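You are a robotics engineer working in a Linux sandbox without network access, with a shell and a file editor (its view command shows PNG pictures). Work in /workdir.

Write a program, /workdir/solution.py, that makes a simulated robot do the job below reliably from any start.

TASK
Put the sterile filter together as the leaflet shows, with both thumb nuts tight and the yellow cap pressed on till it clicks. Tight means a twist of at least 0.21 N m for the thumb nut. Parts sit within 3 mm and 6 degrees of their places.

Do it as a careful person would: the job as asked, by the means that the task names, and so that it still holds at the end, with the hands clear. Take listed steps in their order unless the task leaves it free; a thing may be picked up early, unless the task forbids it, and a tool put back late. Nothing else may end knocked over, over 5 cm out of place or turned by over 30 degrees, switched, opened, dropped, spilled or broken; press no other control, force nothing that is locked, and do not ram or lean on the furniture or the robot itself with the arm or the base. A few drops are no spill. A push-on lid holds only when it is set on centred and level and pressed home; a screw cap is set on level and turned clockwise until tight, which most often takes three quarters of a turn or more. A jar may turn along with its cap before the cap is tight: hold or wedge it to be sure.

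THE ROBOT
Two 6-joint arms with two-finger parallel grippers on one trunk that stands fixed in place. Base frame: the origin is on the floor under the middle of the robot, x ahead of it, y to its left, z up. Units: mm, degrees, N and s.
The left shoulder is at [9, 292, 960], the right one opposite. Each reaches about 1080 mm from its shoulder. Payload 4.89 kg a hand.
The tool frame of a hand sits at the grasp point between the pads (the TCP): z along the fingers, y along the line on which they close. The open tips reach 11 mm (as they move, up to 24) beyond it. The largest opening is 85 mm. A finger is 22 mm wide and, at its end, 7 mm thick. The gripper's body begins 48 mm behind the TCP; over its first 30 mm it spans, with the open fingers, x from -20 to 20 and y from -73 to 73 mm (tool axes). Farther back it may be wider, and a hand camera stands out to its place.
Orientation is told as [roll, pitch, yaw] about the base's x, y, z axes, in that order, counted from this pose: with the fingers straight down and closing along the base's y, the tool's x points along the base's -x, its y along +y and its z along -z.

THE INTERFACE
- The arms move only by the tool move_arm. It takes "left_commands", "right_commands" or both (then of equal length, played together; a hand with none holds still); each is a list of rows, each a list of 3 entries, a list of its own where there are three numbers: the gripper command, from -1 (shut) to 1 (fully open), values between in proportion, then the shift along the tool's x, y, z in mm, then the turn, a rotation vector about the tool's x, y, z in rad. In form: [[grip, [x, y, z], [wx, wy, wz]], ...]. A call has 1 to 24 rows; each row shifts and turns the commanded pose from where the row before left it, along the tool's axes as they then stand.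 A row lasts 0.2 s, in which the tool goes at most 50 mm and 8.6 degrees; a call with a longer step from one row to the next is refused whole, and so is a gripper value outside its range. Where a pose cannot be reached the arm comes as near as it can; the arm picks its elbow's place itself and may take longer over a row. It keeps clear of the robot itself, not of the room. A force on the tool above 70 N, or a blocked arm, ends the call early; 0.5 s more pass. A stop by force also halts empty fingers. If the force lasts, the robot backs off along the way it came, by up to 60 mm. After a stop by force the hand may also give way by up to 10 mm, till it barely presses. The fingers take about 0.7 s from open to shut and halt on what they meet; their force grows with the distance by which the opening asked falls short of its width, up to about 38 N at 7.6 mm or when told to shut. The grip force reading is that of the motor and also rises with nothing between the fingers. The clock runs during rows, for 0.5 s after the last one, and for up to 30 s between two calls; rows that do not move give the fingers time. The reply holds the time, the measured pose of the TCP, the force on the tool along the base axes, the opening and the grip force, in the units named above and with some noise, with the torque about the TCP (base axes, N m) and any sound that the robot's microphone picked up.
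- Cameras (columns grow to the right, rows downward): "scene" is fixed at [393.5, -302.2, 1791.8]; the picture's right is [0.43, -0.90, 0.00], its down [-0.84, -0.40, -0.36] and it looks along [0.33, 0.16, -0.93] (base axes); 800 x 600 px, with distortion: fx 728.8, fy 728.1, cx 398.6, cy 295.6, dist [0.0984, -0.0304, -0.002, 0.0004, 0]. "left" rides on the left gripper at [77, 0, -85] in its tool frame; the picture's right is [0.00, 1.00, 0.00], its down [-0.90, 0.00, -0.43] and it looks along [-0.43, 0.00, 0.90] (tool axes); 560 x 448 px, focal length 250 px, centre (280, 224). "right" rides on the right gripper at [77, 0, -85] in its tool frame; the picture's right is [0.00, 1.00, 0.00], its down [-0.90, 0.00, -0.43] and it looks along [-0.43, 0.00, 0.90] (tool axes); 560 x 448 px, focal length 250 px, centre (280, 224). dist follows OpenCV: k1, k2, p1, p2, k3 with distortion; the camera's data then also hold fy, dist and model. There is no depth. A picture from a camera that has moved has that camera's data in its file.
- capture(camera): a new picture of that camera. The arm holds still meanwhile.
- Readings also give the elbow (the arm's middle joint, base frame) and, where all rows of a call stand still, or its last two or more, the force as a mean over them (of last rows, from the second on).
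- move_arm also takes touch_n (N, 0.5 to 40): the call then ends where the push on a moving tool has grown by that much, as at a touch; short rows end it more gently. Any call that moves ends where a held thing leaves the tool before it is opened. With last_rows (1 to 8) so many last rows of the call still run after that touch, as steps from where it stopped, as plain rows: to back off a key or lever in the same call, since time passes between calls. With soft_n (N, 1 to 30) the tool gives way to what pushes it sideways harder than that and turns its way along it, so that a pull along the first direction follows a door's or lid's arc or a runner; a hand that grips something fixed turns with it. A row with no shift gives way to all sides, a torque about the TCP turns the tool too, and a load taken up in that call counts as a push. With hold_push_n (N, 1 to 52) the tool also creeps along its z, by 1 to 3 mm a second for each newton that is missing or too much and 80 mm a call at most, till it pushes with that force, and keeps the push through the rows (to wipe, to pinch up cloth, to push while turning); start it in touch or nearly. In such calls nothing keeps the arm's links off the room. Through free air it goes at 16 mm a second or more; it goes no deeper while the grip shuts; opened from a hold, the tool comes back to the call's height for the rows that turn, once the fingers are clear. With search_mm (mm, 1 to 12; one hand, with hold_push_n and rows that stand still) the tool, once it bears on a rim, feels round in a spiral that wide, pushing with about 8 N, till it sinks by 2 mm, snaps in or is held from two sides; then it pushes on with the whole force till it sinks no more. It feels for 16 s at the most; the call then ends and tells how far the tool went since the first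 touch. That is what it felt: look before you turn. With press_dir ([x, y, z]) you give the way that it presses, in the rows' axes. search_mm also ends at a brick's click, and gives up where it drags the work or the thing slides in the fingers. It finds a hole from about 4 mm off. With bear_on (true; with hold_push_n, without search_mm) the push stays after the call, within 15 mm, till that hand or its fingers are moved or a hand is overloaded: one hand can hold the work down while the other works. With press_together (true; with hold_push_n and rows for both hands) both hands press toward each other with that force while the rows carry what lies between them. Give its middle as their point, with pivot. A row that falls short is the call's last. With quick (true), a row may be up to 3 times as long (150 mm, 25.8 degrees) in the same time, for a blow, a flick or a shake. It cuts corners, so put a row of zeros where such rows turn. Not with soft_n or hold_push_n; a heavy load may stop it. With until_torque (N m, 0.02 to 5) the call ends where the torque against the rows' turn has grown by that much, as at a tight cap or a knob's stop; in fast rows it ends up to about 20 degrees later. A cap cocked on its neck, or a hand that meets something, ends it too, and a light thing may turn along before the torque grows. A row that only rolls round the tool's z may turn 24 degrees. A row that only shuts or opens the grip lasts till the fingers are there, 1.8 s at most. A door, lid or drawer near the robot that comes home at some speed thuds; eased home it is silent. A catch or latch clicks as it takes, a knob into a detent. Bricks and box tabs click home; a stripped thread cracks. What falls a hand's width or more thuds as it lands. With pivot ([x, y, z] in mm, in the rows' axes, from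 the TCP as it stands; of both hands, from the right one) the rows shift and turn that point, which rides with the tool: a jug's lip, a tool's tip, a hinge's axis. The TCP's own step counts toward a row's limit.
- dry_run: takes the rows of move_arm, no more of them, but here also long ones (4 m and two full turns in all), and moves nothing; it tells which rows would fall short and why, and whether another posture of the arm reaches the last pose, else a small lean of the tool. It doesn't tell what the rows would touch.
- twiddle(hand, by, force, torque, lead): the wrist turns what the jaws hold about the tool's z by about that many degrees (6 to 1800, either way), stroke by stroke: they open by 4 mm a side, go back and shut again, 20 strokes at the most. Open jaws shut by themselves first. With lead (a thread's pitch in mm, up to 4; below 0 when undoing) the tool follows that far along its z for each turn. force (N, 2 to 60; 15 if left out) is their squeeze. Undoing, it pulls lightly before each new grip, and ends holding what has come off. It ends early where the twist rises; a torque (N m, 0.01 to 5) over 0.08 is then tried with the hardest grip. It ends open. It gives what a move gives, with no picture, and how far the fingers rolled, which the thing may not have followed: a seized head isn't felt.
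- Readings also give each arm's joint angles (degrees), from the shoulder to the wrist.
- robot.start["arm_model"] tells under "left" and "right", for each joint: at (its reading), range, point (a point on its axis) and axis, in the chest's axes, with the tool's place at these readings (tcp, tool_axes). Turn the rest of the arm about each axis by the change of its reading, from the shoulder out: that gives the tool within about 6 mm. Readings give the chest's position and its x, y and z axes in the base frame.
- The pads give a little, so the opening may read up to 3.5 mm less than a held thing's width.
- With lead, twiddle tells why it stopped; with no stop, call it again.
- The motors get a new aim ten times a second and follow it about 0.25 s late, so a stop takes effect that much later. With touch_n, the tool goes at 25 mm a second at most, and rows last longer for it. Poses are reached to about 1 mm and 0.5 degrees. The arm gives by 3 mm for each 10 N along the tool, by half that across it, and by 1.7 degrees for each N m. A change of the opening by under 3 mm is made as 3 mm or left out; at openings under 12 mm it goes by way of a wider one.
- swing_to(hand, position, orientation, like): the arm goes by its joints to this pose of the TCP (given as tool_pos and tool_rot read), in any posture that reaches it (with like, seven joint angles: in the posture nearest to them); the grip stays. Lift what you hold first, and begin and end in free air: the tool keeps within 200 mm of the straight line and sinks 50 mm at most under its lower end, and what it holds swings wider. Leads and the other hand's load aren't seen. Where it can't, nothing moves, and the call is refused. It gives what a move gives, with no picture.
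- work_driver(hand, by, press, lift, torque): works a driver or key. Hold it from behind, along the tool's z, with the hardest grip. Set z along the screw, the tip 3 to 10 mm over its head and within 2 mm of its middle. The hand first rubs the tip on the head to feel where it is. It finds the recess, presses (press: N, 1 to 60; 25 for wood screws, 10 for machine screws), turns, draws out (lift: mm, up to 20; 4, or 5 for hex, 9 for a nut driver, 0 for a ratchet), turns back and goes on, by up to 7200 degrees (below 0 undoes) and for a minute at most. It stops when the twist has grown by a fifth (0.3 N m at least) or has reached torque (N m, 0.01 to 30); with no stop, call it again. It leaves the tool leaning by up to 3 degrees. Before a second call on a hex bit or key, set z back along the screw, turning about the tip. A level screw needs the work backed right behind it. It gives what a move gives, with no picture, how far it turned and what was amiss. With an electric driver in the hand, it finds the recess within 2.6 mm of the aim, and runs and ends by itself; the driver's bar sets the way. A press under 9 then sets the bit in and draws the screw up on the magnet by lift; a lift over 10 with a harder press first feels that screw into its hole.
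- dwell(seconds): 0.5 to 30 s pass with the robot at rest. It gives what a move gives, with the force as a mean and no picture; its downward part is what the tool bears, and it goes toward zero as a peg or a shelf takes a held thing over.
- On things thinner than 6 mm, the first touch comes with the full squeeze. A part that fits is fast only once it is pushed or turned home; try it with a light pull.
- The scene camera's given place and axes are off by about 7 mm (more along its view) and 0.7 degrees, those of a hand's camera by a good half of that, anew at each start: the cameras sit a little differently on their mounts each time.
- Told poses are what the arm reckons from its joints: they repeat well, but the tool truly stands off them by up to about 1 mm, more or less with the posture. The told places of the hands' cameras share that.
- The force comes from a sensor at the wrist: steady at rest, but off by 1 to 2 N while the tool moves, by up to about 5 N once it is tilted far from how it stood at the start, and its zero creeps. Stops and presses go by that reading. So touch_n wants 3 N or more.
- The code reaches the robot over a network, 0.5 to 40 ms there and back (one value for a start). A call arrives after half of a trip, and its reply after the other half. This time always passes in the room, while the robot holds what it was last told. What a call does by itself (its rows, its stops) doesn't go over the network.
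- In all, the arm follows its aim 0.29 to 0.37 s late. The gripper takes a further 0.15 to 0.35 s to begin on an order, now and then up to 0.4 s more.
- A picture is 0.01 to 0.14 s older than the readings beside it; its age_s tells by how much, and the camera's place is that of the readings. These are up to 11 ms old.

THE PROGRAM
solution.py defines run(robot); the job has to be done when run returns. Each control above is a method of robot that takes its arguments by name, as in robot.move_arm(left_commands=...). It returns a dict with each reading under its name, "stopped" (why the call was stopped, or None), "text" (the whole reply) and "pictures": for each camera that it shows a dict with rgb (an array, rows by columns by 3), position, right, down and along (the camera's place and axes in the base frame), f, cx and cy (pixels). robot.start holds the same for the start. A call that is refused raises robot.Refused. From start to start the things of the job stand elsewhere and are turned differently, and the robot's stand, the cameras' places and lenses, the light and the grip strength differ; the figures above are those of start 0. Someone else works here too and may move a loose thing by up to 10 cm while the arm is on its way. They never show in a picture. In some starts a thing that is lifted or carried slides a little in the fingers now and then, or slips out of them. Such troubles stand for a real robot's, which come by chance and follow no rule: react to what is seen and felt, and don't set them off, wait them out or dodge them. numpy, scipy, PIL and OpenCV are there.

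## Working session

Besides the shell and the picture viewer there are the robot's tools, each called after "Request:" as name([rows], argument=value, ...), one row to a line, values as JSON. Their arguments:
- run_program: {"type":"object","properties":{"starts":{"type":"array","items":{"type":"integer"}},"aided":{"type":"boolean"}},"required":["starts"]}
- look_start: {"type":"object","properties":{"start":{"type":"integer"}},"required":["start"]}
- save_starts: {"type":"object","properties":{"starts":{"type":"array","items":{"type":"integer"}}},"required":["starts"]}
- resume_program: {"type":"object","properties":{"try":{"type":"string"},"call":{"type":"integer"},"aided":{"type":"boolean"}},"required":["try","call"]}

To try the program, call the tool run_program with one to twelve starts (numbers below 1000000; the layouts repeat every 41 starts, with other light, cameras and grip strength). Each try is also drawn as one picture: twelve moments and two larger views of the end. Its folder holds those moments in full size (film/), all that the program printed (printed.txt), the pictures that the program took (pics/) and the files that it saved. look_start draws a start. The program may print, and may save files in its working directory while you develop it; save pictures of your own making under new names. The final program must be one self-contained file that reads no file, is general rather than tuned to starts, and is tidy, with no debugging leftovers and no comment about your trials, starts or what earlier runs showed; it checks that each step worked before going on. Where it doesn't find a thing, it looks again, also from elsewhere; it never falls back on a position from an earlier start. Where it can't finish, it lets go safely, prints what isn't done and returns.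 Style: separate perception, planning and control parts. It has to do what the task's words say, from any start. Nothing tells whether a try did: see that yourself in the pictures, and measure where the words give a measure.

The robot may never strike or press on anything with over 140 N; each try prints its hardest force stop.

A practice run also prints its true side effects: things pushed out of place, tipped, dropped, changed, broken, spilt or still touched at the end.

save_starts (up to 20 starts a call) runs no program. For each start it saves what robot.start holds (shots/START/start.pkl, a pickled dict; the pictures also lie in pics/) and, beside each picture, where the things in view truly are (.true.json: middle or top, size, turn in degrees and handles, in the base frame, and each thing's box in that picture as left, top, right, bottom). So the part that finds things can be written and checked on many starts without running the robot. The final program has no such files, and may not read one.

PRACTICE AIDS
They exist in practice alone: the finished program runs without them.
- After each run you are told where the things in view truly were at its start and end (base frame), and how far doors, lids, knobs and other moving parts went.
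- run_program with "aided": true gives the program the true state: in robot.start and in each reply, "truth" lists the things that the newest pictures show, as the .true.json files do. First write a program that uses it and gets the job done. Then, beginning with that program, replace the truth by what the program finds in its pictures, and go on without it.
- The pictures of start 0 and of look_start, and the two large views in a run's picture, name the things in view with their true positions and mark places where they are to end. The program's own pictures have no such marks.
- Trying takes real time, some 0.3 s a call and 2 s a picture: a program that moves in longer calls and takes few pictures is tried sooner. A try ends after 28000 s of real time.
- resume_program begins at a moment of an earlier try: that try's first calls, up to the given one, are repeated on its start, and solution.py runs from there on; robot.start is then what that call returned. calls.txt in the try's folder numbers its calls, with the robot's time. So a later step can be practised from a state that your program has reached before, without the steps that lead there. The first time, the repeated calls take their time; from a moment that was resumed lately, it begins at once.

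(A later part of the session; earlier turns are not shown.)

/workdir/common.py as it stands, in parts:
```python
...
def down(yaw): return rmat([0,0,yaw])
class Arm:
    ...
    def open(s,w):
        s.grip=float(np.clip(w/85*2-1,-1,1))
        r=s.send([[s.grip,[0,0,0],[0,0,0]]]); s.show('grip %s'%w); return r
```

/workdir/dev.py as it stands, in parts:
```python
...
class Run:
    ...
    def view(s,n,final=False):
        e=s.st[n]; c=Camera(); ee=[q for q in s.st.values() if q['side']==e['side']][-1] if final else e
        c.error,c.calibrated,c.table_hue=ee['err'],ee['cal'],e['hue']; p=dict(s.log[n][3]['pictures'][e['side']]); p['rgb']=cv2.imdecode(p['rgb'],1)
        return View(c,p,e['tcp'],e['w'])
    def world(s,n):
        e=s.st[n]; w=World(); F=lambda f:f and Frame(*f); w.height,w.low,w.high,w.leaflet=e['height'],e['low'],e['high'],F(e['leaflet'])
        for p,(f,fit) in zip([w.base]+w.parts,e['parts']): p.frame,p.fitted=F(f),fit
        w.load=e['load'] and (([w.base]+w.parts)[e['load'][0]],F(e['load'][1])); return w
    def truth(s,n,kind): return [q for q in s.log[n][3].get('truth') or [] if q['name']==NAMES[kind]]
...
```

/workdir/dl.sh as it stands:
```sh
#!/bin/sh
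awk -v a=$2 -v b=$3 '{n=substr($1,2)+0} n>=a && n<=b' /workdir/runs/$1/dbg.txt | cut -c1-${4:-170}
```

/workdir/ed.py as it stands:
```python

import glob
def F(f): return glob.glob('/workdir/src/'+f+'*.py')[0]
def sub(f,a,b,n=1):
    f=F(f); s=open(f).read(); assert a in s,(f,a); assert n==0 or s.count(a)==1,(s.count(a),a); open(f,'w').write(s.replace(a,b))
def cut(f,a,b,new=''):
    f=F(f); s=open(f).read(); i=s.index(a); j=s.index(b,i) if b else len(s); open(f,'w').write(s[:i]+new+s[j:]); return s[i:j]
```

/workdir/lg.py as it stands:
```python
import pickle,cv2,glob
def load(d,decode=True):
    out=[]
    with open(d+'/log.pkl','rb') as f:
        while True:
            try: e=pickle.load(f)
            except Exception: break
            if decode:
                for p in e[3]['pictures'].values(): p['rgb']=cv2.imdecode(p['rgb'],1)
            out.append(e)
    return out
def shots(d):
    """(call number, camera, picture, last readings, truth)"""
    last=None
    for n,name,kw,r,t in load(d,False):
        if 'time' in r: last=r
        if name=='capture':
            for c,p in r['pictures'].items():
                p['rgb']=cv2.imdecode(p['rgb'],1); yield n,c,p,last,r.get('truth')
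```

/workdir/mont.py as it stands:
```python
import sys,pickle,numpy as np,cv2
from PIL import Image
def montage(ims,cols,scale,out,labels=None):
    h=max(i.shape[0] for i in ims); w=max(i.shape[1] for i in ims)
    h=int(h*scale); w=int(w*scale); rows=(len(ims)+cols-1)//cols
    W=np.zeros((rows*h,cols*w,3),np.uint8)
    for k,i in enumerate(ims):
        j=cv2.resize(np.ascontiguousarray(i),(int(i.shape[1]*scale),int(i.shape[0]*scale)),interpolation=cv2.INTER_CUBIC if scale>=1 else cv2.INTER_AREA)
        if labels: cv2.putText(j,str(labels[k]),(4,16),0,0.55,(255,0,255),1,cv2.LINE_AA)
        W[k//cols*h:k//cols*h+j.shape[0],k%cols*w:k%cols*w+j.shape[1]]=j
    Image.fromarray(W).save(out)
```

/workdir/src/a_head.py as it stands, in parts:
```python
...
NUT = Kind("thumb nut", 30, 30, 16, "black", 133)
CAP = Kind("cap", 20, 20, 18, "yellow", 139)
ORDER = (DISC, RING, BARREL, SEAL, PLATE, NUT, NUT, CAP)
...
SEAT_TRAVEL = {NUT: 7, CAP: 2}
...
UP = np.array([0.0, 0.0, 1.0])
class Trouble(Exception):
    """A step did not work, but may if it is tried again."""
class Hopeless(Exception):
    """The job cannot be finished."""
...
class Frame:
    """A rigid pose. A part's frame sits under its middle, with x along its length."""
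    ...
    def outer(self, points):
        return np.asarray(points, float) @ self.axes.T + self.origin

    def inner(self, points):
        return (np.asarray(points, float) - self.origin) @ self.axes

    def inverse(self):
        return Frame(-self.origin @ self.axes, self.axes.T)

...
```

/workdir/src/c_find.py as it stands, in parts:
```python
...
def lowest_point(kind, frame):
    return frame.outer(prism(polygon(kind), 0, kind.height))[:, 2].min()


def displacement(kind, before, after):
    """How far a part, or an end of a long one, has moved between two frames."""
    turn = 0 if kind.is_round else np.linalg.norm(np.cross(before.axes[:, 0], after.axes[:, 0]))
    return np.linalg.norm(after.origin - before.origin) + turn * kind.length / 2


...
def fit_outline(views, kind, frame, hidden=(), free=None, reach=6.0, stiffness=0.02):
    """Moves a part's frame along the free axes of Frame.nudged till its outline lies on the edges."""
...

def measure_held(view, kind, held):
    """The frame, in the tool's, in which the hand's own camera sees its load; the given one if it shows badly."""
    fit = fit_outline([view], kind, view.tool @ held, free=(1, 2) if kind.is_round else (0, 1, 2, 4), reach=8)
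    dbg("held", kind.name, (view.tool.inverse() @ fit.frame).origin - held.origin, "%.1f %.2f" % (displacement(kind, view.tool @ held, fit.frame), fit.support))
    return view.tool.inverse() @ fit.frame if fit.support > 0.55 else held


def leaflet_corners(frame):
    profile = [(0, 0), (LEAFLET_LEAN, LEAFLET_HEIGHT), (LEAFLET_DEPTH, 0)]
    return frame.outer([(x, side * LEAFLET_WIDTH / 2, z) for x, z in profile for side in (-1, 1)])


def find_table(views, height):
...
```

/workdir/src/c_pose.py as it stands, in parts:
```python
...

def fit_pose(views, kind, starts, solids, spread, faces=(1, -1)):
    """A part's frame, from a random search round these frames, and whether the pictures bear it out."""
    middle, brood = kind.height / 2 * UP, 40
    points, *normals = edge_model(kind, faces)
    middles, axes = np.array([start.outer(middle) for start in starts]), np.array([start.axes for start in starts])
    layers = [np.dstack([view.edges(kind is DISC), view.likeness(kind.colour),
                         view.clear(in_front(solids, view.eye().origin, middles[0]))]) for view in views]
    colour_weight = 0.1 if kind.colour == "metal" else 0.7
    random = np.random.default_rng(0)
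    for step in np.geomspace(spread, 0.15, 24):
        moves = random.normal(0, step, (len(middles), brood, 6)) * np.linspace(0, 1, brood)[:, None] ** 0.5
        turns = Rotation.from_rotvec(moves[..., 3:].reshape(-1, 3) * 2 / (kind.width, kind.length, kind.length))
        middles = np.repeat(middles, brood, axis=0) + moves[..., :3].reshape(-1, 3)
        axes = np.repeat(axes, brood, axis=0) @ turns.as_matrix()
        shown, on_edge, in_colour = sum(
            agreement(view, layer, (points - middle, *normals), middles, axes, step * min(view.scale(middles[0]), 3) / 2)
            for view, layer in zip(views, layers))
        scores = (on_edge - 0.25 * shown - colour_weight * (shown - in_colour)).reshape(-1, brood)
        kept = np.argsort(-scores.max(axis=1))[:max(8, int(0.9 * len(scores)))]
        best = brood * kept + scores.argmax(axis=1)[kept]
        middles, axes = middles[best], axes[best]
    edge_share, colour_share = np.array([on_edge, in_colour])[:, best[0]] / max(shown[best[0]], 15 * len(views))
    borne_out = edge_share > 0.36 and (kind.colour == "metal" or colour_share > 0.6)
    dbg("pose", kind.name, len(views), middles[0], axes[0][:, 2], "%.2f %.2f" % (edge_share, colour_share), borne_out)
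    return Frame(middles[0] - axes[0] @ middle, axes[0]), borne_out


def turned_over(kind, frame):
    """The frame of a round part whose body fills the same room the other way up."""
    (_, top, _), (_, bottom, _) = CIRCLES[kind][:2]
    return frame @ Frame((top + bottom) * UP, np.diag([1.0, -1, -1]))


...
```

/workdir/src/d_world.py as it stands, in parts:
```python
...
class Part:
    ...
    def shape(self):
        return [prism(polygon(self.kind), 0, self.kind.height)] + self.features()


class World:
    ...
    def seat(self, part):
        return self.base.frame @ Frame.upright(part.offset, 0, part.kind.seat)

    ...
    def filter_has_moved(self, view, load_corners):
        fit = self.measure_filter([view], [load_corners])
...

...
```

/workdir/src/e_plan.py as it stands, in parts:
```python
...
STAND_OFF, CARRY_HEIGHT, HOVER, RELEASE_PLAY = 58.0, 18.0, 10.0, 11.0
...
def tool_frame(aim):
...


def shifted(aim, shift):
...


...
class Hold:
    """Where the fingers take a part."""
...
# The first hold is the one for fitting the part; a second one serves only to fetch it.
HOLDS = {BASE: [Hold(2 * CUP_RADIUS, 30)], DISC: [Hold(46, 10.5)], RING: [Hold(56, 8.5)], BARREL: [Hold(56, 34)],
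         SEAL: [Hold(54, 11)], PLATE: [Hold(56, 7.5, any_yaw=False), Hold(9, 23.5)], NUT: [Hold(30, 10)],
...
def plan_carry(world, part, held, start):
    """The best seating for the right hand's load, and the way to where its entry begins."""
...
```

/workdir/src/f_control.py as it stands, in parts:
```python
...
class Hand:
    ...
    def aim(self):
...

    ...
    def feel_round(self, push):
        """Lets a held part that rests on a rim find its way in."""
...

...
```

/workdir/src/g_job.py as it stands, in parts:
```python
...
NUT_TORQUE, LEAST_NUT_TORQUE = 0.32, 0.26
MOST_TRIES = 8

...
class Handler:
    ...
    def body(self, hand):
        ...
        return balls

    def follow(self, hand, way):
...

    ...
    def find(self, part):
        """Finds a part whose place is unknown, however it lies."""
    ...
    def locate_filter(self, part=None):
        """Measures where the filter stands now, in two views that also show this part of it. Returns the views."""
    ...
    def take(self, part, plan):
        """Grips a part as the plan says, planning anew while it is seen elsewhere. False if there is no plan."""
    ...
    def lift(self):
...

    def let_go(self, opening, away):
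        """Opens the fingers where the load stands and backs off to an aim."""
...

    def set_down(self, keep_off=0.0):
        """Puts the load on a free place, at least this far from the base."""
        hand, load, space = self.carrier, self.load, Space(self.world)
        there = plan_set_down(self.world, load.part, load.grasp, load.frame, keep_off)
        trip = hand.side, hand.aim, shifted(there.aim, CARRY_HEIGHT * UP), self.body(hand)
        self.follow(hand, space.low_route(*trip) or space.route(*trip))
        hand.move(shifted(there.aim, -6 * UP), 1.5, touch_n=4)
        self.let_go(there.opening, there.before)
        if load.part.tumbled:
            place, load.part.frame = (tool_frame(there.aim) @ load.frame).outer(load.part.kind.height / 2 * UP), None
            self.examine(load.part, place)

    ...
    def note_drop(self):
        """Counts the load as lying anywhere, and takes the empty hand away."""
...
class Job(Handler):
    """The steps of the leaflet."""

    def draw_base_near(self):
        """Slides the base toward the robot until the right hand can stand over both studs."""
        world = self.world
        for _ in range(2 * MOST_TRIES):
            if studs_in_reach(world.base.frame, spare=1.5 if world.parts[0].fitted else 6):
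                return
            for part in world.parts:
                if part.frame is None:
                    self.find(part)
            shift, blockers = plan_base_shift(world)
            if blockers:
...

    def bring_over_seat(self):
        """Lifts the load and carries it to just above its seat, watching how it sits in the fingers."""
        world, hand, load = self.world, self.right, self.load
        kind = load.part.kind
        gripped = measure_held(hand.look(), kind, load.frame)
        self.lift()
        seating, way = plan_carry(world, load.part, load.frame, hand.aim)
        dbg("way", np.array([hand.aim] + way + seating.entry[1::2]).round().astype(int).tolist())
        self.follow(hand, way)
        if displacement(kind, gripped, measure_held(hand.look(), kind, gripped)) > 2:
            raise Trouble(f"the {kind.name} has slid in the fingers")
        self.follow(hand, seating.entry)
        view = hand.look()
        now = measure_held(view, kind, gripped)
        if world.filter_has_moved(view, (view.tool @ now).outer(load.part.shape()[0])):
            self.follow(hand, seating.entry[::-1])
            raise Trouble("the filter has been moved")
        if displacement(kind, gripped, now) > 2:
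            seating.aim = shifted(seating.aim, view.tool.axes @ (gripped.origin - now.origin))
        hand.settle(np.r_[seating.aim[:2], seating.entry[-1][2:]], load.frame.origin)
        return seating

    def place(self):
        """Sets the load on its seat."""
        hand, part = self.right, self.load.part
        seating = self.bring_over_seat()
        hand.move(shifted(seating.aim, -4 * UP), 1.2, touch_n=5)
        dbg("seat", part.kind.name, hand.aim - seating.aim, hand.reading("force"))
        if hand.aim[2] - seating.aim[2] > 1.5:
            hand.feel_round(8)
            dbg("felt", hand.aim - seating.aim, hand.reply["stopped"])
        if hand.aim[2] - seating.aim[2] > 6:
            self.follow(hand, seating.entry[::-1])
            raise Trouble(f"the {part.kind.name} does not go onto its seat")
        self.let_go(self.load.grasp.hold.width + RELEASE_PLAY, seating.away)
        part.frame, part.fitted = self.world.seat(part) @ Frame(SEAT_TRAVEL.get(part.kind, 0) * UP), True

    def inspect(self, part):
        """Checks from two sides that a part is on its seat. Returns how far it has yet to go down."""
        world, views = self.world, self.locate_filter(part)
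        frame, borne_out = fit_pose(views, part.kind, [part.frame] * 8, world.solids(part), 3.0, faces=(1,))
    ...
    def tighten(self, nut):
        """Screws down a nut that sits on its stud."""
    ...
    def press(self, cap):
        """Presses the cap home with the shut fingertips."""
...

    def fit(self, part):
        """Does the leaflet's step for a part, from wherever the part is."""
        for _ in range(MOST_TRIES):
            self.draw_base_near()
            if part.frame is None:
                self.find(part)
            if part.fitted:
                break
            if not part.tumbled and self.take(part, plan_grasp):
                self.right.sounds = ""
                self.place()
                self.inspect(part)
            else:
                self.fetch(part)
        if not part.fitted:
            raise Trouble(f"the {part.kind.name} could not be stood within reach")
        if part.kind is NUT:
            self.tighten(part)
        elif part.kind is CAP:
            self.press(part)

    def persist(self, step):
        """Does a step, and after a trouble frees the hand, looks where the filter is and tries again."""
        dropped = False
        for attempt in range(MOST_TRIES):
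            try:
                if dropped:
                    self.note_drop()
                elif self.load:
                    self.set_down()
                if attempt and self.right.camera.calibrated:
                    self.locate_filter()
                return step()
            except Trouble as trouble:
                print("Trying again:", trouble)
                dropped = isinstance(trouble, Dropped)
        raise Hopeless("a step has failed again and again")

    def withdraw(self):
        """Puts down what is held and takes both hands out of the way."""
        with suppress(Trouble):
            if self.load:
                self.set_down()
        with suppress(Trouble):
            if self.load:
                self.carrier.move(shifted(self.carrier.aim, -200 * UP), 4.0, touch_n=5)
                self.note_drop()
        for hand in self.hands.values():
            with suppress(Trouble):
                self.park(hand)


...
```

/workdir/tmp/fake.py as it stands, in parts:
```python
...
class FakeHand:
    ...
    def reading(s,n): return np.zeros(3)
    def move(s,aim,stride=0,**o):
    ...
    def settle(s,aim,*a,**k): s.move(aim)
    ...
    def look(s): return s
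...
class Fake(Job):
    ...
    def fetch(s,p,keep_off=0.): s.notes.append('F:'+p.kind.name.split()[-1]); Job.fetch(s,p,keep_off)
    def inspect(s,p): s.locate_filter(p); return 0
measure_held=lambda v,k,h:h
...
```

View /workdir/tmp/a.png

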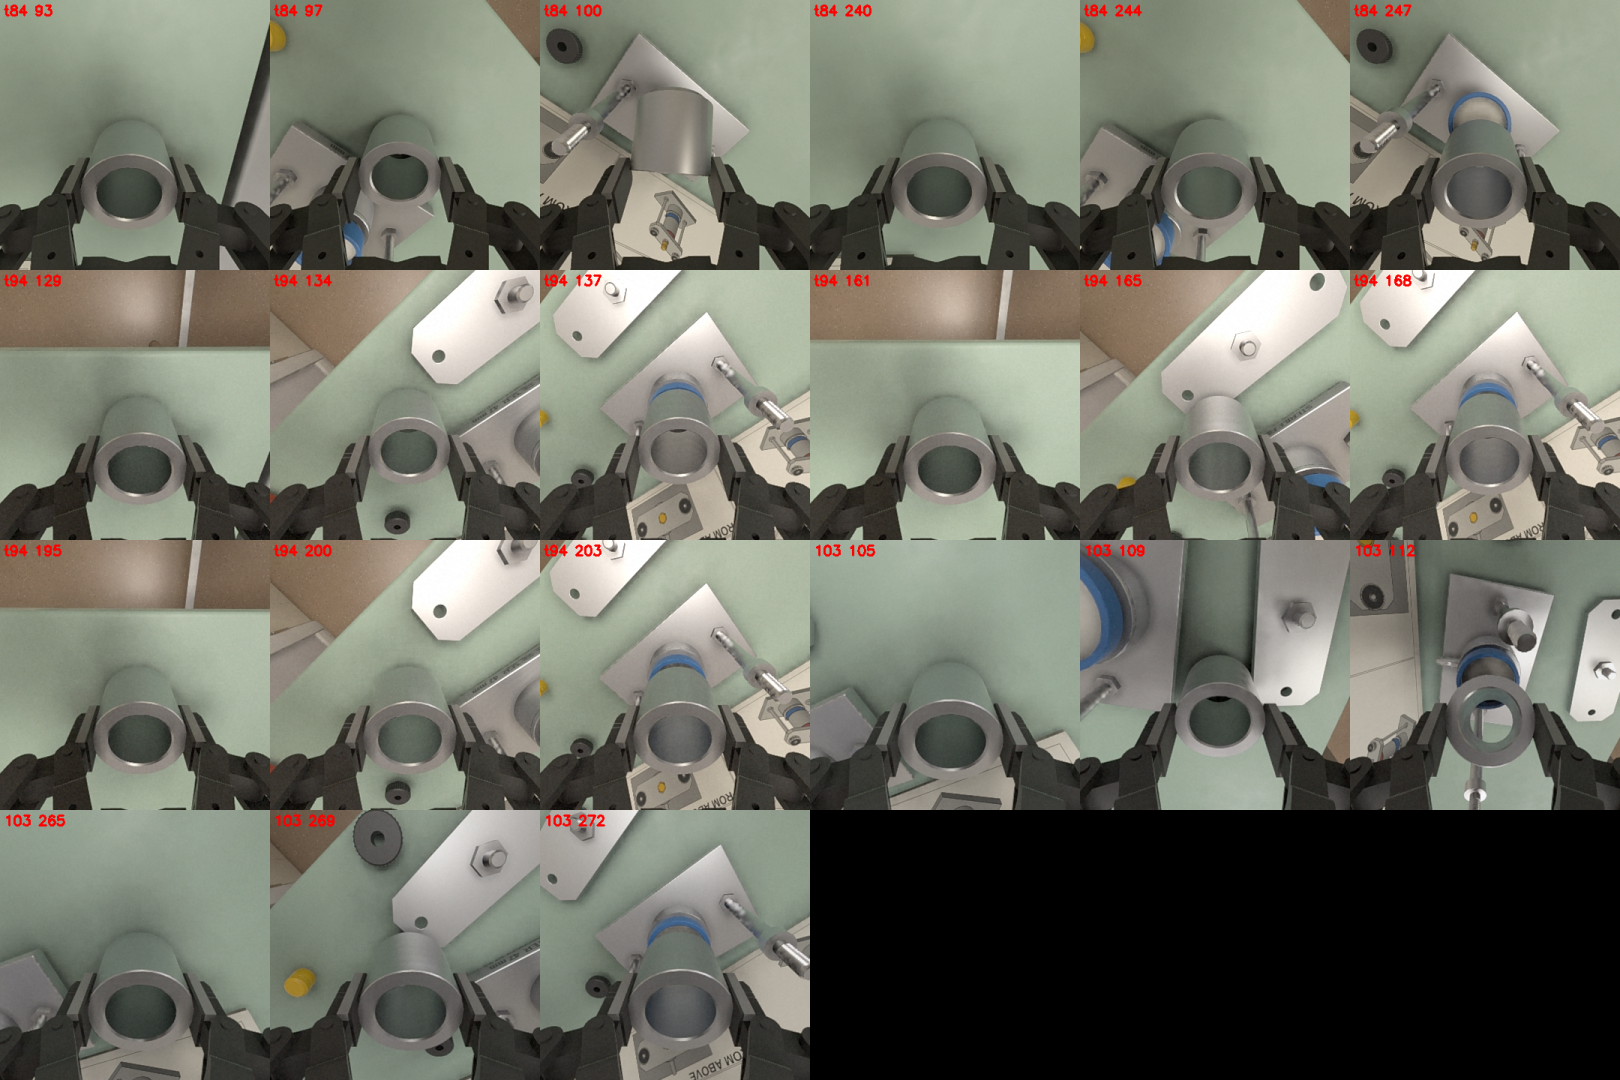

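```bash
cd /workdir && cat > tmp/t35.py <<'EOF'
exec(open('/workdir/dev.py').read())
import time
from multiprocessing import Pool
dbg=lambda *a:None
def held2(view,kind,held):
    starts=[view.tool@Frame(held.origin+s*UP,held.axes) for s in np.linspace(0,min(kind.height,21),8)]
    f,ok=fit_pose([view],kind,starts,[],1.5,faces=(1,)); return view.tool.inverse()@f,ok
def one(d):
    R=Run(d); out=[]; last=None
    for n in R.ns:
        w=R.world(n)
        if not w.load: last=None; continue
        p,f=w.load; k=p.kind; v=R.view(n); T=R.truth(n,k)
        if not T: continue
        q=min(T,key=lambda q:np.linalg.norm(np.array(q['centre'])-v.tool.origin)); c=v.tool.inner(q['centre'])
        t=time.time(); g,ok=held2(v,k,f); t=time.time()-t; top=k.height*UP
        fit=fit_outline([v],k,v.tool@f,free=(1,2) if k.is_round else (0,1,2,4),reach=8); o=v.tool.inverse()@fit.frame
        cur=(c,g.outer(top),o.outer(top),g.axes[:,2])
        if last is None: last=cur; out.append((k.name,'first',d[-8:],n,g.outer(top)-f.outer(top),np.zeros(3),np.zeros(3),np.degrees(np.arccos(-g.axes[2,2])),q['tilt'],ok,fit.support,t)); continue
        out.append((k.name,'later',d[-8:],n,cur[1]-last[1],cur[0]-last[0],cur[2]-last[2],np.degrees(np.arccos(min(1,cur[3]@last[3]))),q['tilt'],ok,fit.support,t))
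    return out
O=sum(Pool(2).map(one,sorted(glob.glob('/workdir/runs/02[02]*'))),[]); pickle.dump(O,open('tmp/held.pkl','wb'))
for k in ORDER[:6]+ORDER[7:]:
    F=[o for o in O if o[0]==k.name and o[1]=='first']; L=[o for o in O if o[0]==k.name and o[1]=='later']; S=[o for o in L if np.linalg.norm(o[5])<2.2]
    print(k.name,len(F),'first mean',np.mean([o[4] for o in F],0),'sd',np.std([o[4] for o in F],0),'tilt max %.1f'%max(o[7] for o in F),'ok',np.mean([o[9] for o in F]).round(2),'| still',len(S),'max',np.abs([o[4] for o in S]).max(0),'old',np.abs([o[6] for o in S]).max(0),'tilt %.1f'%max(o[7] for o in S),'ok',np.mean([o[9] for o in S]).round(2),'oldsup %.2f'%min(o[10] for o in S),'t %.1f'%F[0][-1])
    for o in L:
        if np.linalg.norm(o[5])>=2.2: print('   ',*o[2:7],'%.0f'%o[7],*o[8:10],'%.2f'%o[10])
EOF
export OMP_NUM_THREADS=1 OPENBLAS_NUM_THREADS=1; time python3 tmp/t35.py
```

```text
support disc 16 first mean [3.63 0.14 1.12] sd [0.81 0.2  1.2 ] tilt max 20.7 ok 1.0 | still 30 max [4.06 2.44 4.87] old [0.27 0.27 0.43] tilt 16.5 ok 1.0 oldsup 0.77 t 0.2
    _start99 61 [0.06 0.52 0.87] [-1.48 -1.72  0.2 ] [0.   0.19 0.13] 4 1 True 1.00
    _start99 64 [ 1.33  0.59 -0.61] [-1.23 -1.99  0.2 ] [-0.    0.12  0.25] 3 0 True 1.00
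membrane ring 16 first mean [-1.55 -0.03  2.55] sd [0.66 0.15 1.32] tilt max 4.1 ok 1.0 | still 31 max [1.81 0.3  4.15] old [0.19 0.2  0.3 ] tilt 4.7 ok 1.0 oldsup 0.66 t 0.2
    _start99 83 [ 0.11  0.03 -1.3 ] [-2.15  0.64  0.11] [-0.01 -0.04  0.14] 5 0 True 1.00
barrel 20 first mean [-3.34  0.07  3.61] sd [0.67 0.17 0.63] tilt max 2.7 ok 1.0 | still 32 max [1.42 0.67 1.87] old [0.12 0.62 0.81] tilt 3.0 ok 1.0 oldsup 0.14 t 0.2
    start103 109 [ 1.91 -0.28 15.27] [-0.67 -0.29 17.9 ] [0.17 0.31 5.68] 1 1 True 0.04
    start103 112 [ 3.56  0.14 20.11] [-15.36   1.66  14.11] [-1.55 -2.69 -1.43] 7 40 True 0.08
    _start84 97 [ 0.25  0.01 16.48] [-2.76 -0.72 17.49] [-0.    0.29  1.06] 2 0 True 0.07
    _start84 100 [ -0.65  -1.94 -10.35] [17.85  2.08 14.76] [ 0.   -0.93 -4.86] 11 53 False 0.11
    _start94 134 [ 1.24 -0.14 16.31] [ 1.07 -0.   17.29] [ 0.08 -0.48 14.5 ] 1 0 True 0.21
    _start94 137 [ 1.65 -0.08 16.3 ] [ 1.17 -0.42 17.3 ] [0.04 7.95 4.84] 1 1 True 0.01
    _start94 165 [ 1.3  -0.04  1.58] [ 0.42 -0.23  3.9 ] [ 0.   -0.07  2.6 ] 2 0 True 0.48
    _start94 168 [ 1.5  -0.07  6.64] [0.1  0.12 8.5 ] [0.01 0.74 6.84] 1 0 True 0.19
seal 16 first mean [-0.47  0.    0.68] sd [0.73 0.08 0.82] tilt max 2.9 ok 1.0 | still 32 max [3.03 0.14 3.96] old [0.35 0.67 0.64] tilt 3.2 ok 1.0 oldsup 0.53 t 0.2
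head plate 17 first mean [0.1  0.04 0.93] sd [0.31 0.13 0.33] tilt max 1.3 ok 1.0 | still 30 max [0.52 0.3  0.61] old [2.79 0.24 0.73] tilt 1.4 ok 1.0 oldsup 0.59 t 0.3
    _start82 177 [-0.13 -0.18  2.59] [ 0.11 -0.33  2.2 ] [0.18 0.05 2.81] 1 0 True 0.88
    _start85 154 [-0.01  0.17  3.78] [0.69 0.1  3.8 ] [-0.03 -0.08  3.85] 1 0 True 0.99
    _start99 165 [0.23 0.01 4.79] [-0.73 -0.62  5.01] [0.17 0.2  5.76] 0 0 True 0.77
thumb nut 34 first mean [-1.39  0.13  0.38] sd [1.35 0.26 1.72] tilt max 6.5 ok 1.0 | still 65 max [3.86 0.9  5.01] old [0.17 0.29 0.41] tilt 11.9 ok 1.0 oldsup 0.81 t 0.2
cap 16 first mean [ 0.28  0.07 -0.11] sd [0.59 0.13 1.05] tilt max 4.9 ok 1.0 | still 32 max [1.43 0.22 2.02] old [0.04 0.33 0.84] tilt 3.8 ok 0.97 oldsup 0.48 t 0.2
real	0m50.341s
user	1m37.976s
sys	0m0.873s
```

```bash
cd /workdir && python3 - <<'EOF'
from ed import *
sub('c_pose','def fit_pose(views, kind, starts, solids, spread, faces=(1, -1)):','def fit_pose(views, kind, starts, solids, spread, faces=(1, -1), free=range(6)):')
sub('c_pose','''        moves = random.normal(0, step, (len(middles), brood, 6)) * np.linspace(0, 1, brood)[:, None] ** 0.5
''','''        moves = random.normal(0, step, (len(middles), brood, 6)) * np.linspace(0, 1, brood)[:, None] ** 0.5
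        moves *= np.isin(range(6), free)
''')
EOF
sed -i 's/faces=(1,)); return/faces=(1,) if kind is BARREL else (1,-1),free=(2,) if kind.is_round else range(6)); return/' tmp/t35.py; export OMP_NUM_THREADS=1 OPENBLAS_NUM_THREADS=1; time python3 tmp/t35.py
```

```text
support disc 16 first mean [-0.01 -0.   -0.14] sd [0.02 0.02 0.32] tilt max 0.4 ok 1.0 | still 30 max [0.05 0.09 1.48] old [0.27 0.27 0.43] tilt 0.0 ok 1.0 oldsup 0.77 t 0.2
    _start99 61 [ 0.08 -0.02  0.  ] [-1.48 -1.72  0.2 ] [0.   0.19 0.13] 0 1 True 1.00
    _start99 64 [ 0.05 -0.03  1.06] [-1.23 -1.99  0.2 ] [-0.    0.12  0.25] 0 0 True 1.00
membrane ring 16 first mean [ 0.01  0.01 -0.86] sd [0.03 0.04 0.4 ] tilt max 0.4 ok 1.0 | still 31 max [0.12 0.14 3.07] old [0.19 0.2  0.3 ] tilt 0.0 ok 1.0 oldsup 0.66 t 0.2
    _start99 83 [-0.08  0.01  0.15] [-2.15  0.64  0.11] [-0.01 -0.04  0.14] 0 0 True 1.00
barrel 20 first mean [-0.01  0.   -0.1 ] sd [0.02 0.02 0.55] tilt max 0.4 ok 1.0 | still 32 max [0.06 0.09 1.26] old [0.12 0.62 0.81] tilt 0.0 ok 1.0 oldsup 0.14 t 0.1
    start103 109 [-0.01  0.01 16.76] [-0.67 -0.29 17.9 ] [0.17 0.31 5.68] 0 1 True 0.04
    start103 112 [ 0.   -0.02 28.13] [-15.36   1.66  14.11] [-1.55 -2.69 -1.43] 0 40 True 0.08
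    _start84 97 [-0.02  0.01 15.46] [-2.76 -0.72 17.49] [-0.    0.29  1.06] 0 0 True 0.07
    _start84 100 [ 0.03 -0.05 33.01] [17.85  2.08 14.76] [ 0.   -0.93 -4.86] 0 53 False 0.11
    _start94 134 [ 0.09 -0.05 16.96] [ 1.07 -0.   17.29] [ 0.08 -0.48 14.5 ] 0 0 True 0.21
    _start94 137 [ 0.05 -0.06 17.18] [ 1.17 -0.42 17.3 ] [0.04 7.95 4.84] 0 1 True 0.01
    _start94 165 [-0.01  0.01  2.87] [ 0.42 -0.23  3.9 ] [ 0.   -0.07  2.6 ] 0 0 True 0.48
    _start94 168 [-0.  0.  8.] [0.1  0.12 8.5 ] [0.01 0.74 6.84] 0 0 True 0.19
seal 16 first mean [ 0.    0.01 -0.09] sd [0.01 0.02 0.51] tilt max 0.4 ok 1.0 | still 32 max [0.09 0.04 0.27] old [0.35 0.67 0.64] tilt 0.0 ok 1.0 oldsup 0.53 t 0.3
head plate 17 first mean [0.1  0.04 0.93] sd [0.31 0.13 0.33] tilt max 1.3 ok 1.0 | still 30 max [0.52 0.3  0.61] old [2.79 0.24 0.73] tilt 1.4 ok 1.0 oldsup 0.59 t 0.2
    _start82 177 [-0.13 -0.18  2.59] [ 0.11 -0.33  2.2 ] [0.18 0.05 2.81] 1 0 True 0.88
    _start85 154 [-0.01  0.17  3.78] [0.69 0.1  3.8 ] [-0.03 -0.08  3.85] 1 0 True 0.99
    _start99 165 [0.23 0.01 4.79] [-0.73 -0.62  5.01] [0.17 0.2  5.76] 0 0 True 0.77
thumb nut 34 first mean [ 0.  -0.  -0.5] sd [0.01 0.01 0.4 ] tilt max 0.5 ok 1.0 | still 65 max [0.04 0.05 0.9 ] old [0.17 0.29 0.41] tilt 0.0 ok 1.0 oldsup 0.81 t 0.3
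cap 16 first mean [0.01 0.   0.2 ] sd [0.02 0.02 0.5 ] tilt max 0.4 ok 1.0 | still 32 max [0.05 0.08 0.38] old [0.04 0.33 0.84] tilt 0.0 ok 0.97 oldsup 0.48 t 0.2
real	0m51.622s
user	1m39.979s
sys	0m1.403s
```

```bash
cd /workdir && python3 - <<'EOF'
from ed import *
cut('c_find','def measure_held','def leaflet_corners')
sub('c_pose','def turned_over(','''def measure_held(view, kind, held):
    """The frame, in the tool's, in which an upright hand's camera sees its load, which may have slid down."""
    slides = np.linspace(0, min(kind.height, 21), 8)
    starts = [view.tool @ Frame(held.origin + slide * UP, held.axes) for slide in slides]
    frame, _ = fit_pose([view], kind, starts, [], 1.5, free=(2,) if kind.is_round else range(6))
    if kind.colour != "metal":
        frame = fit_outline([view], kind, frame, free=(2,), reach=8).frame
    dbg("held", kind.name, (view.tool.inverse() @ frame).origin - held.origin, _)
    return view.tool.inverse() @ frame


def turned_over(''')
s=open('tmp/t35.py').read()
i=s.index('    starts=[view'); j=s.index('def one')
open('tmp/t35.py','w').write(s[:i]+'    return measure_held(view,kind,held),True\n'+s[j:])
EOF
export OMP_NUM_THREADS=1 OPENBLAS_NUM_THREADS=1; time python3 tmp/t35.py; ./dl.sh 022_start84 288 420 | grep -v "held\|way\|filter"; grep -B12 -A3 "seat head plate" runs/022_start10[03]/dbg.txt | cut -d- -f2- | cut -c1-170
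```

```text
support disc 16 first mean [-0.01 -0.    0.4 ] sd [0.02 0.02 0.32] tilt max 0.4 ok 1.0 | still 30 max [0.05 0.09 0.44] old [0.27 0.27 0.43] tilt 0.0 ok 1.0 oldsup 0.77 t 0.1
    _start99 61 [ 0.08 -0.02  0.05] [-1.48 -1.72  0.2 ] [0.   0.19 0.13] 0 1 True 1.00
    _start99 64 [ 0.05 -0.03  0.2 ] [-1.23 -1.99  0.2 ] [-0.    0.12  0.25] 0 0 True 1.00
membrane ring 16 first mean [0.01 0.01 0.2 ] sd [0.03 0.04 0.37] tilt max 0.4 ok 1.0 | still 31 max [0.13 0.14 0.32] old [0.19 0.2  0.3 ] tilt 0.0 ok 1.0 oldsup 0.66 t 0.2
    _start99 83 [-0.08  0.01  0.22] [-2.15  0.64  0.11] [-0.01 -0.04  0.14] 0 0 True 1.00
barrel 20 first mean [-0.01 -0.   -0.08] sd [0.01 0.01 0.51] tilt max 0.4 ok 1.0 | still 32 max [0.05 0.05 1.37] old [0.12 0.62 0.81] tilt 0.0 ok 1.0 oldsup 0.14 t 0.3
    start103 109 [-0.    0.   16.49] [-0.67 -0.29 17.9 ] [0.17 0.31 5.68] 0 1 True 0.04
    start103 112 [ 0.   -0.02 28.11] [-15.36   1.66  14.11] [-1.55 -2.69 -1.43] 0 40 True 0.08
    _start84 97 [-0.02  0.01 15.34] [-2.76 -0.72 17.49] [-0.    0.29  1.06] 0 0 True 0.07
    _start84 100 [ 0.03 -0.05 33.01] [17.85  2.08 14.76] [ 0.   -0.93 -4.86] 0 53 True 0.11
    _start94 134 [ 0.02 -0.02 17.01] [ 1.07 -0.   17.29] [ 0.08 -0.48 14.5 ] 0 0 True 0.21
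    _start94 137 [-0.   -0.03 17.27] [ 1.17 -0.42 17.3 ] [0.04 7.95 4.84] 0 1 True 0.01
    _start94 165 [-0.01  0.02  3.23] [ 0.42 -0.23  3.9 ] [ 0.   -0.07  2.6 ] 0 0 True 0.48
    _start94 168 [-0.    0.    8.43] [0.1  0.12 8.5 ] [0.01 0.74 6.84] 0 0 True 0.19
seal 16 first mean [ 0.    0.01 -0.05] sd [0.01 0.02 0.36] tilt max 0.4 ok 1.0 | still 32 max [0.09 0.04 0.71] old [0.35 0.67 0.64] tilt 0.0 ok 1.0 oldsup 0.53 t 0.3
head plate 17 first mean [0.1  0.04 0.93] sd [0.31 0.13 0.33] tilt max 1.3 ok 1.0 | still 30 max [0.52 0.3  0.61] old [2.79 0.24 0.73] tilt 1.4 ok 1.0 oldsup 0.59 t 0.2
    _start82 177 [-0.13 -0.18  2.59] [ 0.11 -0.33  2.2 ] [0.18 0.05 2.81] 1 0 True 0.88
    _start85 154 [-0.01  0.17  3.78] [0.69 0.1  3.8 ] [-0.03 -0.08  3.85] 1 0 True 0.99
    _start99 165 [0.23 0.01 4.79] [-0.73 -0.62  5.01] [0.17 0.2  5.76] 0 0 True 0.77
thumb nut 34 first mean [ 0.   -0.   -0.29] sd [0.01 0.01 0.31] tilt max 0.5 ok 1.0 | still 65 max [0.04 0.05 0.45] old [0.17 0.29 0.41] tilt 0.0 ok 1.0 oldsup 0.81 t 0.3
cap 16 first mean [ 0.01  0.   -0.08] sd [0.02 0.02 0.54] tilt max 0.4 ok 1.0 | still 32 max [0.05 0.08 0.73] old [0.04 0.33 0.84] tilt 0.0 ok 1.0 oldsup 0.48 t 0.2
#300 blob seal [ 880.   -196.    843.79] 0.57
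#300 blob seal [ 848.   -228.    897.79] 0.35
#300 blob seal [ 900.   -200.    777.79] 0.33
#311 pose seal 5 [ 870.36 -213.85  854.12] [-0.01  0.01  1.  ] 0.79 1.00 True
#311 pose seal 5 [ 870.39 -213.84  854.2 ] [-0.    0.01  1.  ] 0.79 1.00 True
#311 noted seal [-2.76  0.1  -0.6 ] 0.3 108.2 True False
#315 take head plate right [ 759.3  -473.38  761.4    59.47    9.  ] 74 [ 758.23 -475.2 ] [ 759.04 -474.46]
#317 gripped right [ 760.11 -472.64  761.4    59.51    9.  ] 0 56.1 32.2 [-1.71 -0.23 22.31]
#325 take head plate right [ 765.21 -446.81  759.76   14.82    0.  ] 74 [ 765.21 -446.81] [ 765.02 -446.86]
#327 gripped right [ 765.02 -446.86  759.76   14.63    0.  ] 0.0 56.1 30.5 [ 0.39  0.42 21.01]
#336 moved? 1.6 1.00 0.23
#343 seat head plate [ 0.23 -0.38  1.7  -0.14 -0.6 ] [-0.4 -0.4 -2.1]
#350 pose head plate 2 [ 869.79 -211.5   865.57] [ 0.01 -0.    1.  ] 0.75 1.00 True
#350 noted head plate [-1.    0.31 -1.23] 0.5 121.1 True False
#354 take thumb nut right [ 705.84 -351.73  766.21    0.      0.  ] 48 [ 705.84 -351.73] [ 705.71 -352.17]
#356 gripped right [ 705.71 -352.17  766.21    0.      0.  ] 0.0 29.1 30.0 [ 0.44  0.18 27.41]
#364 moved? 0.6 1.00 0.45
#365 seat thumb nut [ 0.05  0.1  -0.3  -0.35  0.  ] [ 0.  -0.6  0.2]
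#371 pose thumb nut 2 [ 869.87 -270.34  887.64] [ 0.08 -0.05  1.  ] 0.70 1.00 True
#371 noted thumb nut [-0.42 -0.24  7.81] 1.4 139.5 True False
#380 twiddle None 900.0 [ 0.75 -0.17 -1.51 -0.2  -0.4 ]
#386 twiddle None 900.0 [-0.15 -0.37 -3.81  0.3  -0.2 ]
#387 twiddle the twist at the wrist rose to the torque asked for 378.0 [ 0.35 -0.27 -4.81 19.9  -0.4 ]
#392 pose thumb nut 2 [ 869.69 -270.65  879.48] [0.06 0.02 1.  ] 0.76 0.99 True
#392 noted thumb nut [-0.23  0.15 -0.33] 0.9 131.8 True False
#396 take thumb nut right [ 876.58 -339.7   766.21   50.      0.  ] 48 [ 876.58 -339.7 ] [ 876.68 -339.52]
#399 gripped right [ 876.68 -339.52  766.21   50.      0.  ] 0.0 29.4 37.1 [ 0.1   0.35 27.61]
#124 moved? 1.0 1.00 0.52
#127 seat seal [ 0.19  0.17 -1.1   0.09  0.3 ] [0.4 0.9 0.7]
#133 filter [ 816.77 -177.89] 89.26 1.00 0.69 [0.13 0.09 0.1 ]
#133 pose seal 2 [ 816.89 -177.92  854.17] [-0.01  0.    1.  ] 0.81 1.00 True
#133 noted seal [-0.01 -0.02 -1.11] 0.4 107.5 True False
#137 take head plate right [ 696.12 -275.82  760.24   87.26    0.  ] 74 [ 696.12 -275.82] [ 696.29 -275.31]
#140 gripped right [ 696.29 -275.31  760.24   87.08    0.  ] 0.0 56.0 24.7 [-0.45  0.26 21.62]
#141 held head plate [-0.61  0.07  0.71] 1.4 1.00
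#142 way [[696, -275, 778, 87, 0], [714, -204, 778, 89, 0], [714, -204, 919, 89, 0], [817, -178, 919, 89, 0]]
#144 held head plate [-0.01  0.   -0.09] 0.3 1.00
#147 held head plate [2.39 0.12 0.74] 2.6 0.59
#147 moved? 0.7 1.00 0.01
0.4  0.5 -2.1]
#151 felt [ 0.28 -1.44 -1.44  0.02  0.2 ] stopped in row 4 (right hand): it sank and bears again, or is held from two sides; the commanded pose is now the measured one
#157 filter [ 817.12 -178.06] 89.09 1.00 0.43 [0.18 0.12 0.14]
#157 pose head plate 2 [ 817.48 -177.52  865.68] [ 0.   -0.02  1.  ] 0.80 1.00 True
-
#311 seat seal [-0.21  0.25  0.1   0.28 -0.3 ] [ 0.5 -0.2  0.7]
#317 filter [ 865.59 -211.49] 85.77 1.00 0.65 [0.13 0.09 0.1 ]
#317 pose seal 2 [ 864.8  -210.89  856.52] [-0.01 -0.01  1.  ] 0.82 1.00 True
#317 noted seal [ 0.47  0.9  -0.77] 0.4 107.8 True False
#321 take head plate right [ 752.78 -190.89  762.25   87.18    0.  ] 74 [ 752.78 -190.89] [ 734.11 -216.03]
#325 take head plate right [ 734.11 -216.03  762.25  -82.11    0.  ] 74 [ 734.11 -216.03] [ 734.03 -216.37]
#327 gripped right [ 734.03 -216.37  762.25  -82.18    0.  ] 0.0 56.0 35.6 [ 0.03  0.07 21.51]
#328 held head plate [-0.15 -0.02  0.68] 1.8 1.00
#329 way [[734, -216, 780, -82, 0], [761, -231, 780, -94, 0], [761, -231, 921, -94, 0], [866, -212, 921, -94, 0]]
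#331 held head plate [ 0.01 -0.   -0.06] 0.2 1.00
#334 held head plate [ 2.57 -0.25  0.03] 4.2 0.67
#334 moved? 0.1 1.00 0.02
0.03  0.21 24.07  0.15  0.  ] [ 0.3  0.1 -1.9]
#338 felt [-1.13  1.91 -0.23  0.05  0.1 ] stopped in row 4 (right hand): it sank and bears again, or is held from two sides; the commanded pose is now the measured one
#344 filter [ 865.67 -211.54] 85.76 1.00 0.43 [0.18 0.12 0.14]
#344 pose head plate 2 [ 864.43 -212.28  868.61] [-0. -0.  1.] 0.80 1.00 True
real	0m59.390s
user	1m55.061s
sys	0m1.975s
```

```bash
cd /workdir && python3 - <<'EOF'
from ed import *
cut('g_','    def bring_over_seat','    def inspect','''    def bring_over_seat(self):
        """Lifts the load and carries it to just above its seat, watching how it sits in the fingers."""
        world, hand, load = self.world, self.right, self.load
        kind = load.part.kind
        gripped = measure_held(hand.look(), kind, load.frame)
        self.lift()
        seating, way = plan_carry(world, load.part, load.frame, hand.aim)
        dbg("way", np.array([hand.aim] + way + seating.entry[1::2]).round().astype(int).tolist())
        for stretch, way_back, most_slide in ((way, seating.entry[:1], 2), (seating.entry, seating.entry[::-1], HOVER)):
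            self.follow(hand, stretch)
            view = hand.look()
            load.frame = measure_held(view, kind, gripped)
            make_up = view.tool.axes @ (gripped.origin - load.frame.origin)
            if displacement(kind, gripped, load.frame) > most_slide:
                self.follow(hand, shifted(way_back, make_up))
                raise Trouble(f"the {kind.name} has slid in the fingers")
        if world.filter_has_moved(view, (view.tool @ load.frame).outer(load.part.shape()[0])):
            self.follow(hand, way_back)
            raise Trouble("the filter has been moved")
        if np.linalg.norm(make_up) > 1.5:
            seating.aim = shifted(seating.aim, make_up)
        hand.settle(np.r_[seating.aim[:2], seating.entry[-1][2:]], load.frame.origin)
        return seating

    def place(self):
        """Sets the load on its seat."""
        hand, part = self.right, self.load.part
        seating = self.bring_over_seat()
        hand.move(shifted(seating.aim, -4 * UP), 1.2, touch_n=5)
        dbg("seat", part.kind.name, hand.aim - seating.aim, hand.reading("force"))
        for _ in range(2):
            if hand.aim[2] - seating.aim[2] > 1.5:
                hand.feel_round(8)
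                dbg("felt", hand.aim - seating.aim, hand.reply["stopped"])
                hand.move(np.r_[seating.aim[:2], hand.aim[2] + 0.5, seating.aim[3:]], 0.8, touch_n=5)
                dbg("centred", hand.aim - seating.aim, hand.reply["stopped"], hand.reading("force"))
        if hand.aim[2] - seating.aim[2] > 2.8:
            self.follow(hand, seating.entry[::-1])
            raise Trouble(f"the {part.kind.name} does not go onto its seat")
        self.let_go(self.load.grasp.hold.width + RELEASE_PLAY, seating.away)
        part.frame, part.fitted = self.world.seat(part) @ Frame(SEAT_TRAVEL.get(part.kind, 0) * UP), True

''')
sub('g_','''        trip = hand.side, hand.aim, shifted(there.aim, CARRY_HEIGHT * UP), self.body(hand)
''','''        sag = self.world.height - lowest_point(load.part.kind, tool_frame(there.aim) @ load.frame)
        trip = hand.side, hand.aim, shifted(there.aim, (CARRY_HEIGHT + sag) * UP), self.body(hand)
''')
sub('e_','BARREL: [Hold(56, 34)]','BARREL: [Hold(56, 27)]')
cut('g_','    def fit(self, part)','    def withdraw','''    def fit(self, part):
        """Does the leaflet's step for a part, from wherever the part is."""
        for _ in range(MOST_TRIES):
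            self.draw_base_near()
            if part.frame is None:
                self.find(part)
            if part.fitted:
                break
            if part.tumbled:
                self.fetch(part)
            elif self.in_doubt:
                self.review_step_before(part)
            elif self.take(part, plan_grasp):
                self.right.sounds = ""
                self.place()
                self.inspect(part)
            else:
                self.fetch(part)
        if not part.fitted:
            raise Trouble(f"the {part.kind.name} could not be stood within reach")
        if part.kind is NUT:
            self.tighten(part)
        elif part.kind is CAP:
            self.press(part)

    def review_step_before(self, part):
        """Makes sure that a trouble with this part has not unseated the one before it."""
        for earlier in self.world.parts[:self.world.parts.index(part)][-1:]:
            if earlier.fitted:
                self.inspect(earlier)
            else:
                self.fit(earlier)
        self.in_doubt = False

    def persist(self, step):
        """Does a step, and after a trouble frees the hand, looks where the filter is and tries again."""
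        dropped = False
        for attempt in range(MOST_TRIES):
            try:
                if dropped:
                    self.note_drop()
                elif self.load:
                    self.set_down()
                if attempt and self.right.camera.calibrated:
                    self.locate_filter()
                return step()
            except Trouble as trouble:
                print("Trying again:", trouble)
                dropped, self.in_doubt = isinstance(trouble, Dropped), True
        raise Hopeless("a step has failed again and again")

''')
sub('g_','''    """The steps of the leaflet."""

''','''    """The steps of the leaflet."""

    in_doubt = False    # whether a trouble may have disturbed what is already fitted

''')
sub('g_','MOST_TRIES = 8','MOST_TRIES = 12')
EOF
export OMP_NUM_THREADS=1 OPENBLAS_NUM_THREADS=1; python3 tmp/addw.py; python3 tmp/fake.py 0 1 0; cat sab2.py; cat tmp/t20.py
```

```text
[0, 1, 2, 3, 4, 5, 6, 7, 8, 9, 10, 11, 12, 13, 14, 15, 16, 17, 18, 19, 20, 21, 22, 23, 24, 25, 26, 27, 28, 29]
0/0 [] 7s ['F:barrel', 'F:seal', 'F:cap']
1/0 [] 6s ['F:ring', 'F:barrel', 'F:nut', 'F:nut']
2/0 [] 4s ['F:plate']
3/0 [] 6s ['F:barrel', 'F:nut', 'F:nut']
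4/0 [] 5s ['F:nut']
5/0 [] 8s ['F:disc', 'F:barrel', 'F:seal']
6/0 [] 5s ['F:barrel', 'F:plate']
7/0 [] 6s ['F:ring', 'F:barrel', 'F:nut']
8/0 [] 10s ['F:ring', 'F:barrel']
9/0 [] 7s ['F:disc', 'F:nut', 'F:nut']
10/0 [] 7s ['F:disc', 'F:nut', 'F:nut', 'F:cap']
11/0 [] 8s ['F:barrel', 'F:nut']
12/0 [] 11s ['F:plate', 'base', 'F:disc', 'F:seal', 'F:nut']
13/0 [] 6s ['F:ring', 'F:seal']
14/0 [] 5s ['F:disc', 'F:nut']
15/0 [] 7s ['F:disc', 'F:barrel', 'F:cap']
16/0 [] 4s []
17/0 [] 7s ['F:disc', 'F:cap']
18/0 [] 8s ['F:nut', 'F:cap']
19/0 [] 6s ['F:nut']
20/0 [] 5s ['F:seal', 'F:nut']
21/0 [] 7s ['F:barrel', 'F:seal']
22/0 [] 8s ['F:plate', 'base', 'F:disc', 'F:nut', 'F:nut']
23/0 [] 5s ['F:ring', 'F:nut']
24/0 [] 8s ['F:disc', 'F:ring', 'F:cap']
25/0 [] 11s ['F:plate', 'base', 'F:disc', 'F:barrel', 'F:nut']
26/0 [] 6s ['F:ring', 'F:barrel', 'F:seal']
27/0 [] 4s ['F:seal', 'F:cap']
28/0 [] 4s ['F:nut', 'F:cap']
29/0 [] 5s ['F:seal']


_fo = Handler.follow; _done = set(); _rng = []
def _follow(job, hand, way):
    if job.load and len(way) == 4 and way[1][2] > way[0][2] + 25 and (way[1][:2] == way[0][:2]).all() and id(job.load.part) not in _done:
        _done.add(id(job.load.part))
        if not _rng: _rng.append(np.random.default_rng(int(hand.robot.start['pictures']['scene']['rgb'].sum())))
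        share = _rng[0].uniform(0.0, 1.0)
        if job.load.part.kind in (PLATE, BARREL) and _rng[0].random() < SKIP: return _fo(job, hand, way)
        _fo(job, hand, way[:2] + [way[1] + share * (way[2] - way[1])]); hand.grip(hand.opening + 8)
        raise Dropped("SABOTAGE %s %.2f" % (job.load.part.kind.name, share))
    _fo(job, hand, way)
Handler.follow = _follow
SKIP = 0.5
_pe = Job.persist
def _persist(job, step):
    try: _pe(job, step)
    except Hopeless as e:
        if not job.world.plate.fitted: raise
        print("HOPELESS", e)
Job.persist = _persist
exec(open('/workdir/dev.py').read())
import time
from multiprocessing import Pool
W=[n for n in list(pickle.load(open('/workdir/tmp/worlds.pkl','rb')))[:30] if studs_in_reach(world_n(n).base.frame)]
def one(seed):
    rng=np.random.default_rng(seed); w=world_n(W[rng.integers(len(W))]); k=[0,1,2,3,5,6,7,7][rng.integers(8)]
    for p in w.parts[:k]: p.frame,p.fitted=w.seat(p),True
    p=w.parts[k]; sp=Space(w,p); lean=[90,90,180][rng.integers(3)] if k>1 else 90; onbase=k>4 and rng.random()<.3
    while True:
        A=Rotation.from_euler('ZY',[rng.uniform(0,360),lean],degrees=True).as_matrix(); c=w.base.frame.origin+np.r_[rng.normal(0,130,2),0]; f=Frame(c,A); f.origin[2]+=w.height+14.01*onbase-lowest_point(p.kind,f); B=part_balls(p.kind,f)
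        if sp.gap(B).min()>0 and (B[:,:2]>w.low).all() and (B[:,:2]<w.high).all() and (depth_outside(BASE,w.base.frame.inner(c))<0)==onbase and w.leaflet.inner(c)[0]<20: break
    p.frame=f; out='%s %d %s gap%.0f'%(p.kind.name[-4:],lean,'base' if onbase else c[:2].round(),sp.gap(B).min()); t=time.time()
    for i in range(5):
        g=plan_fetch(sp,p.kind,p.frame)
        if g is None: return out+' NOGRASP'
        f=tool_frame(g.aim).inverse()@p.frame; body=np.r_[hand_balls(g.hold.width),part_balls(p.kind,f)]
        try:
            Space(w).route(g.side,PARKED[g.side],g.before,hand_balls(g.opening))
            th=plan_set_down(w,p,g,f,0); trip=g.side,plan_lift(sp,g.side,g.aim,body),shifted(th.aim,18*UP),body; r=sp.low_route(*trip); hi=r is None; r=r or sp.route(*trip)
        except Trouble as e: return out+' FAIL '+str(e)
        p.frame=tool_frame(th.aim)@f; out+=' | %s w%d y%d p%d t%d d%d%s'%(g.side[0],g.hold.width,g.aim[3],g.aim[4],g.tip_by,np.linalg.norm((th.aim-g.aim)[:2]),' HIGH'*hi)
        if p.frame.axes[2,2]>.9: break
    return out+' %.0fs'%(time.time()-t)
for r in Pool(2).imap(one,range(int(sys.argv[1]),int(sys.argv[2]))): print(r)
```

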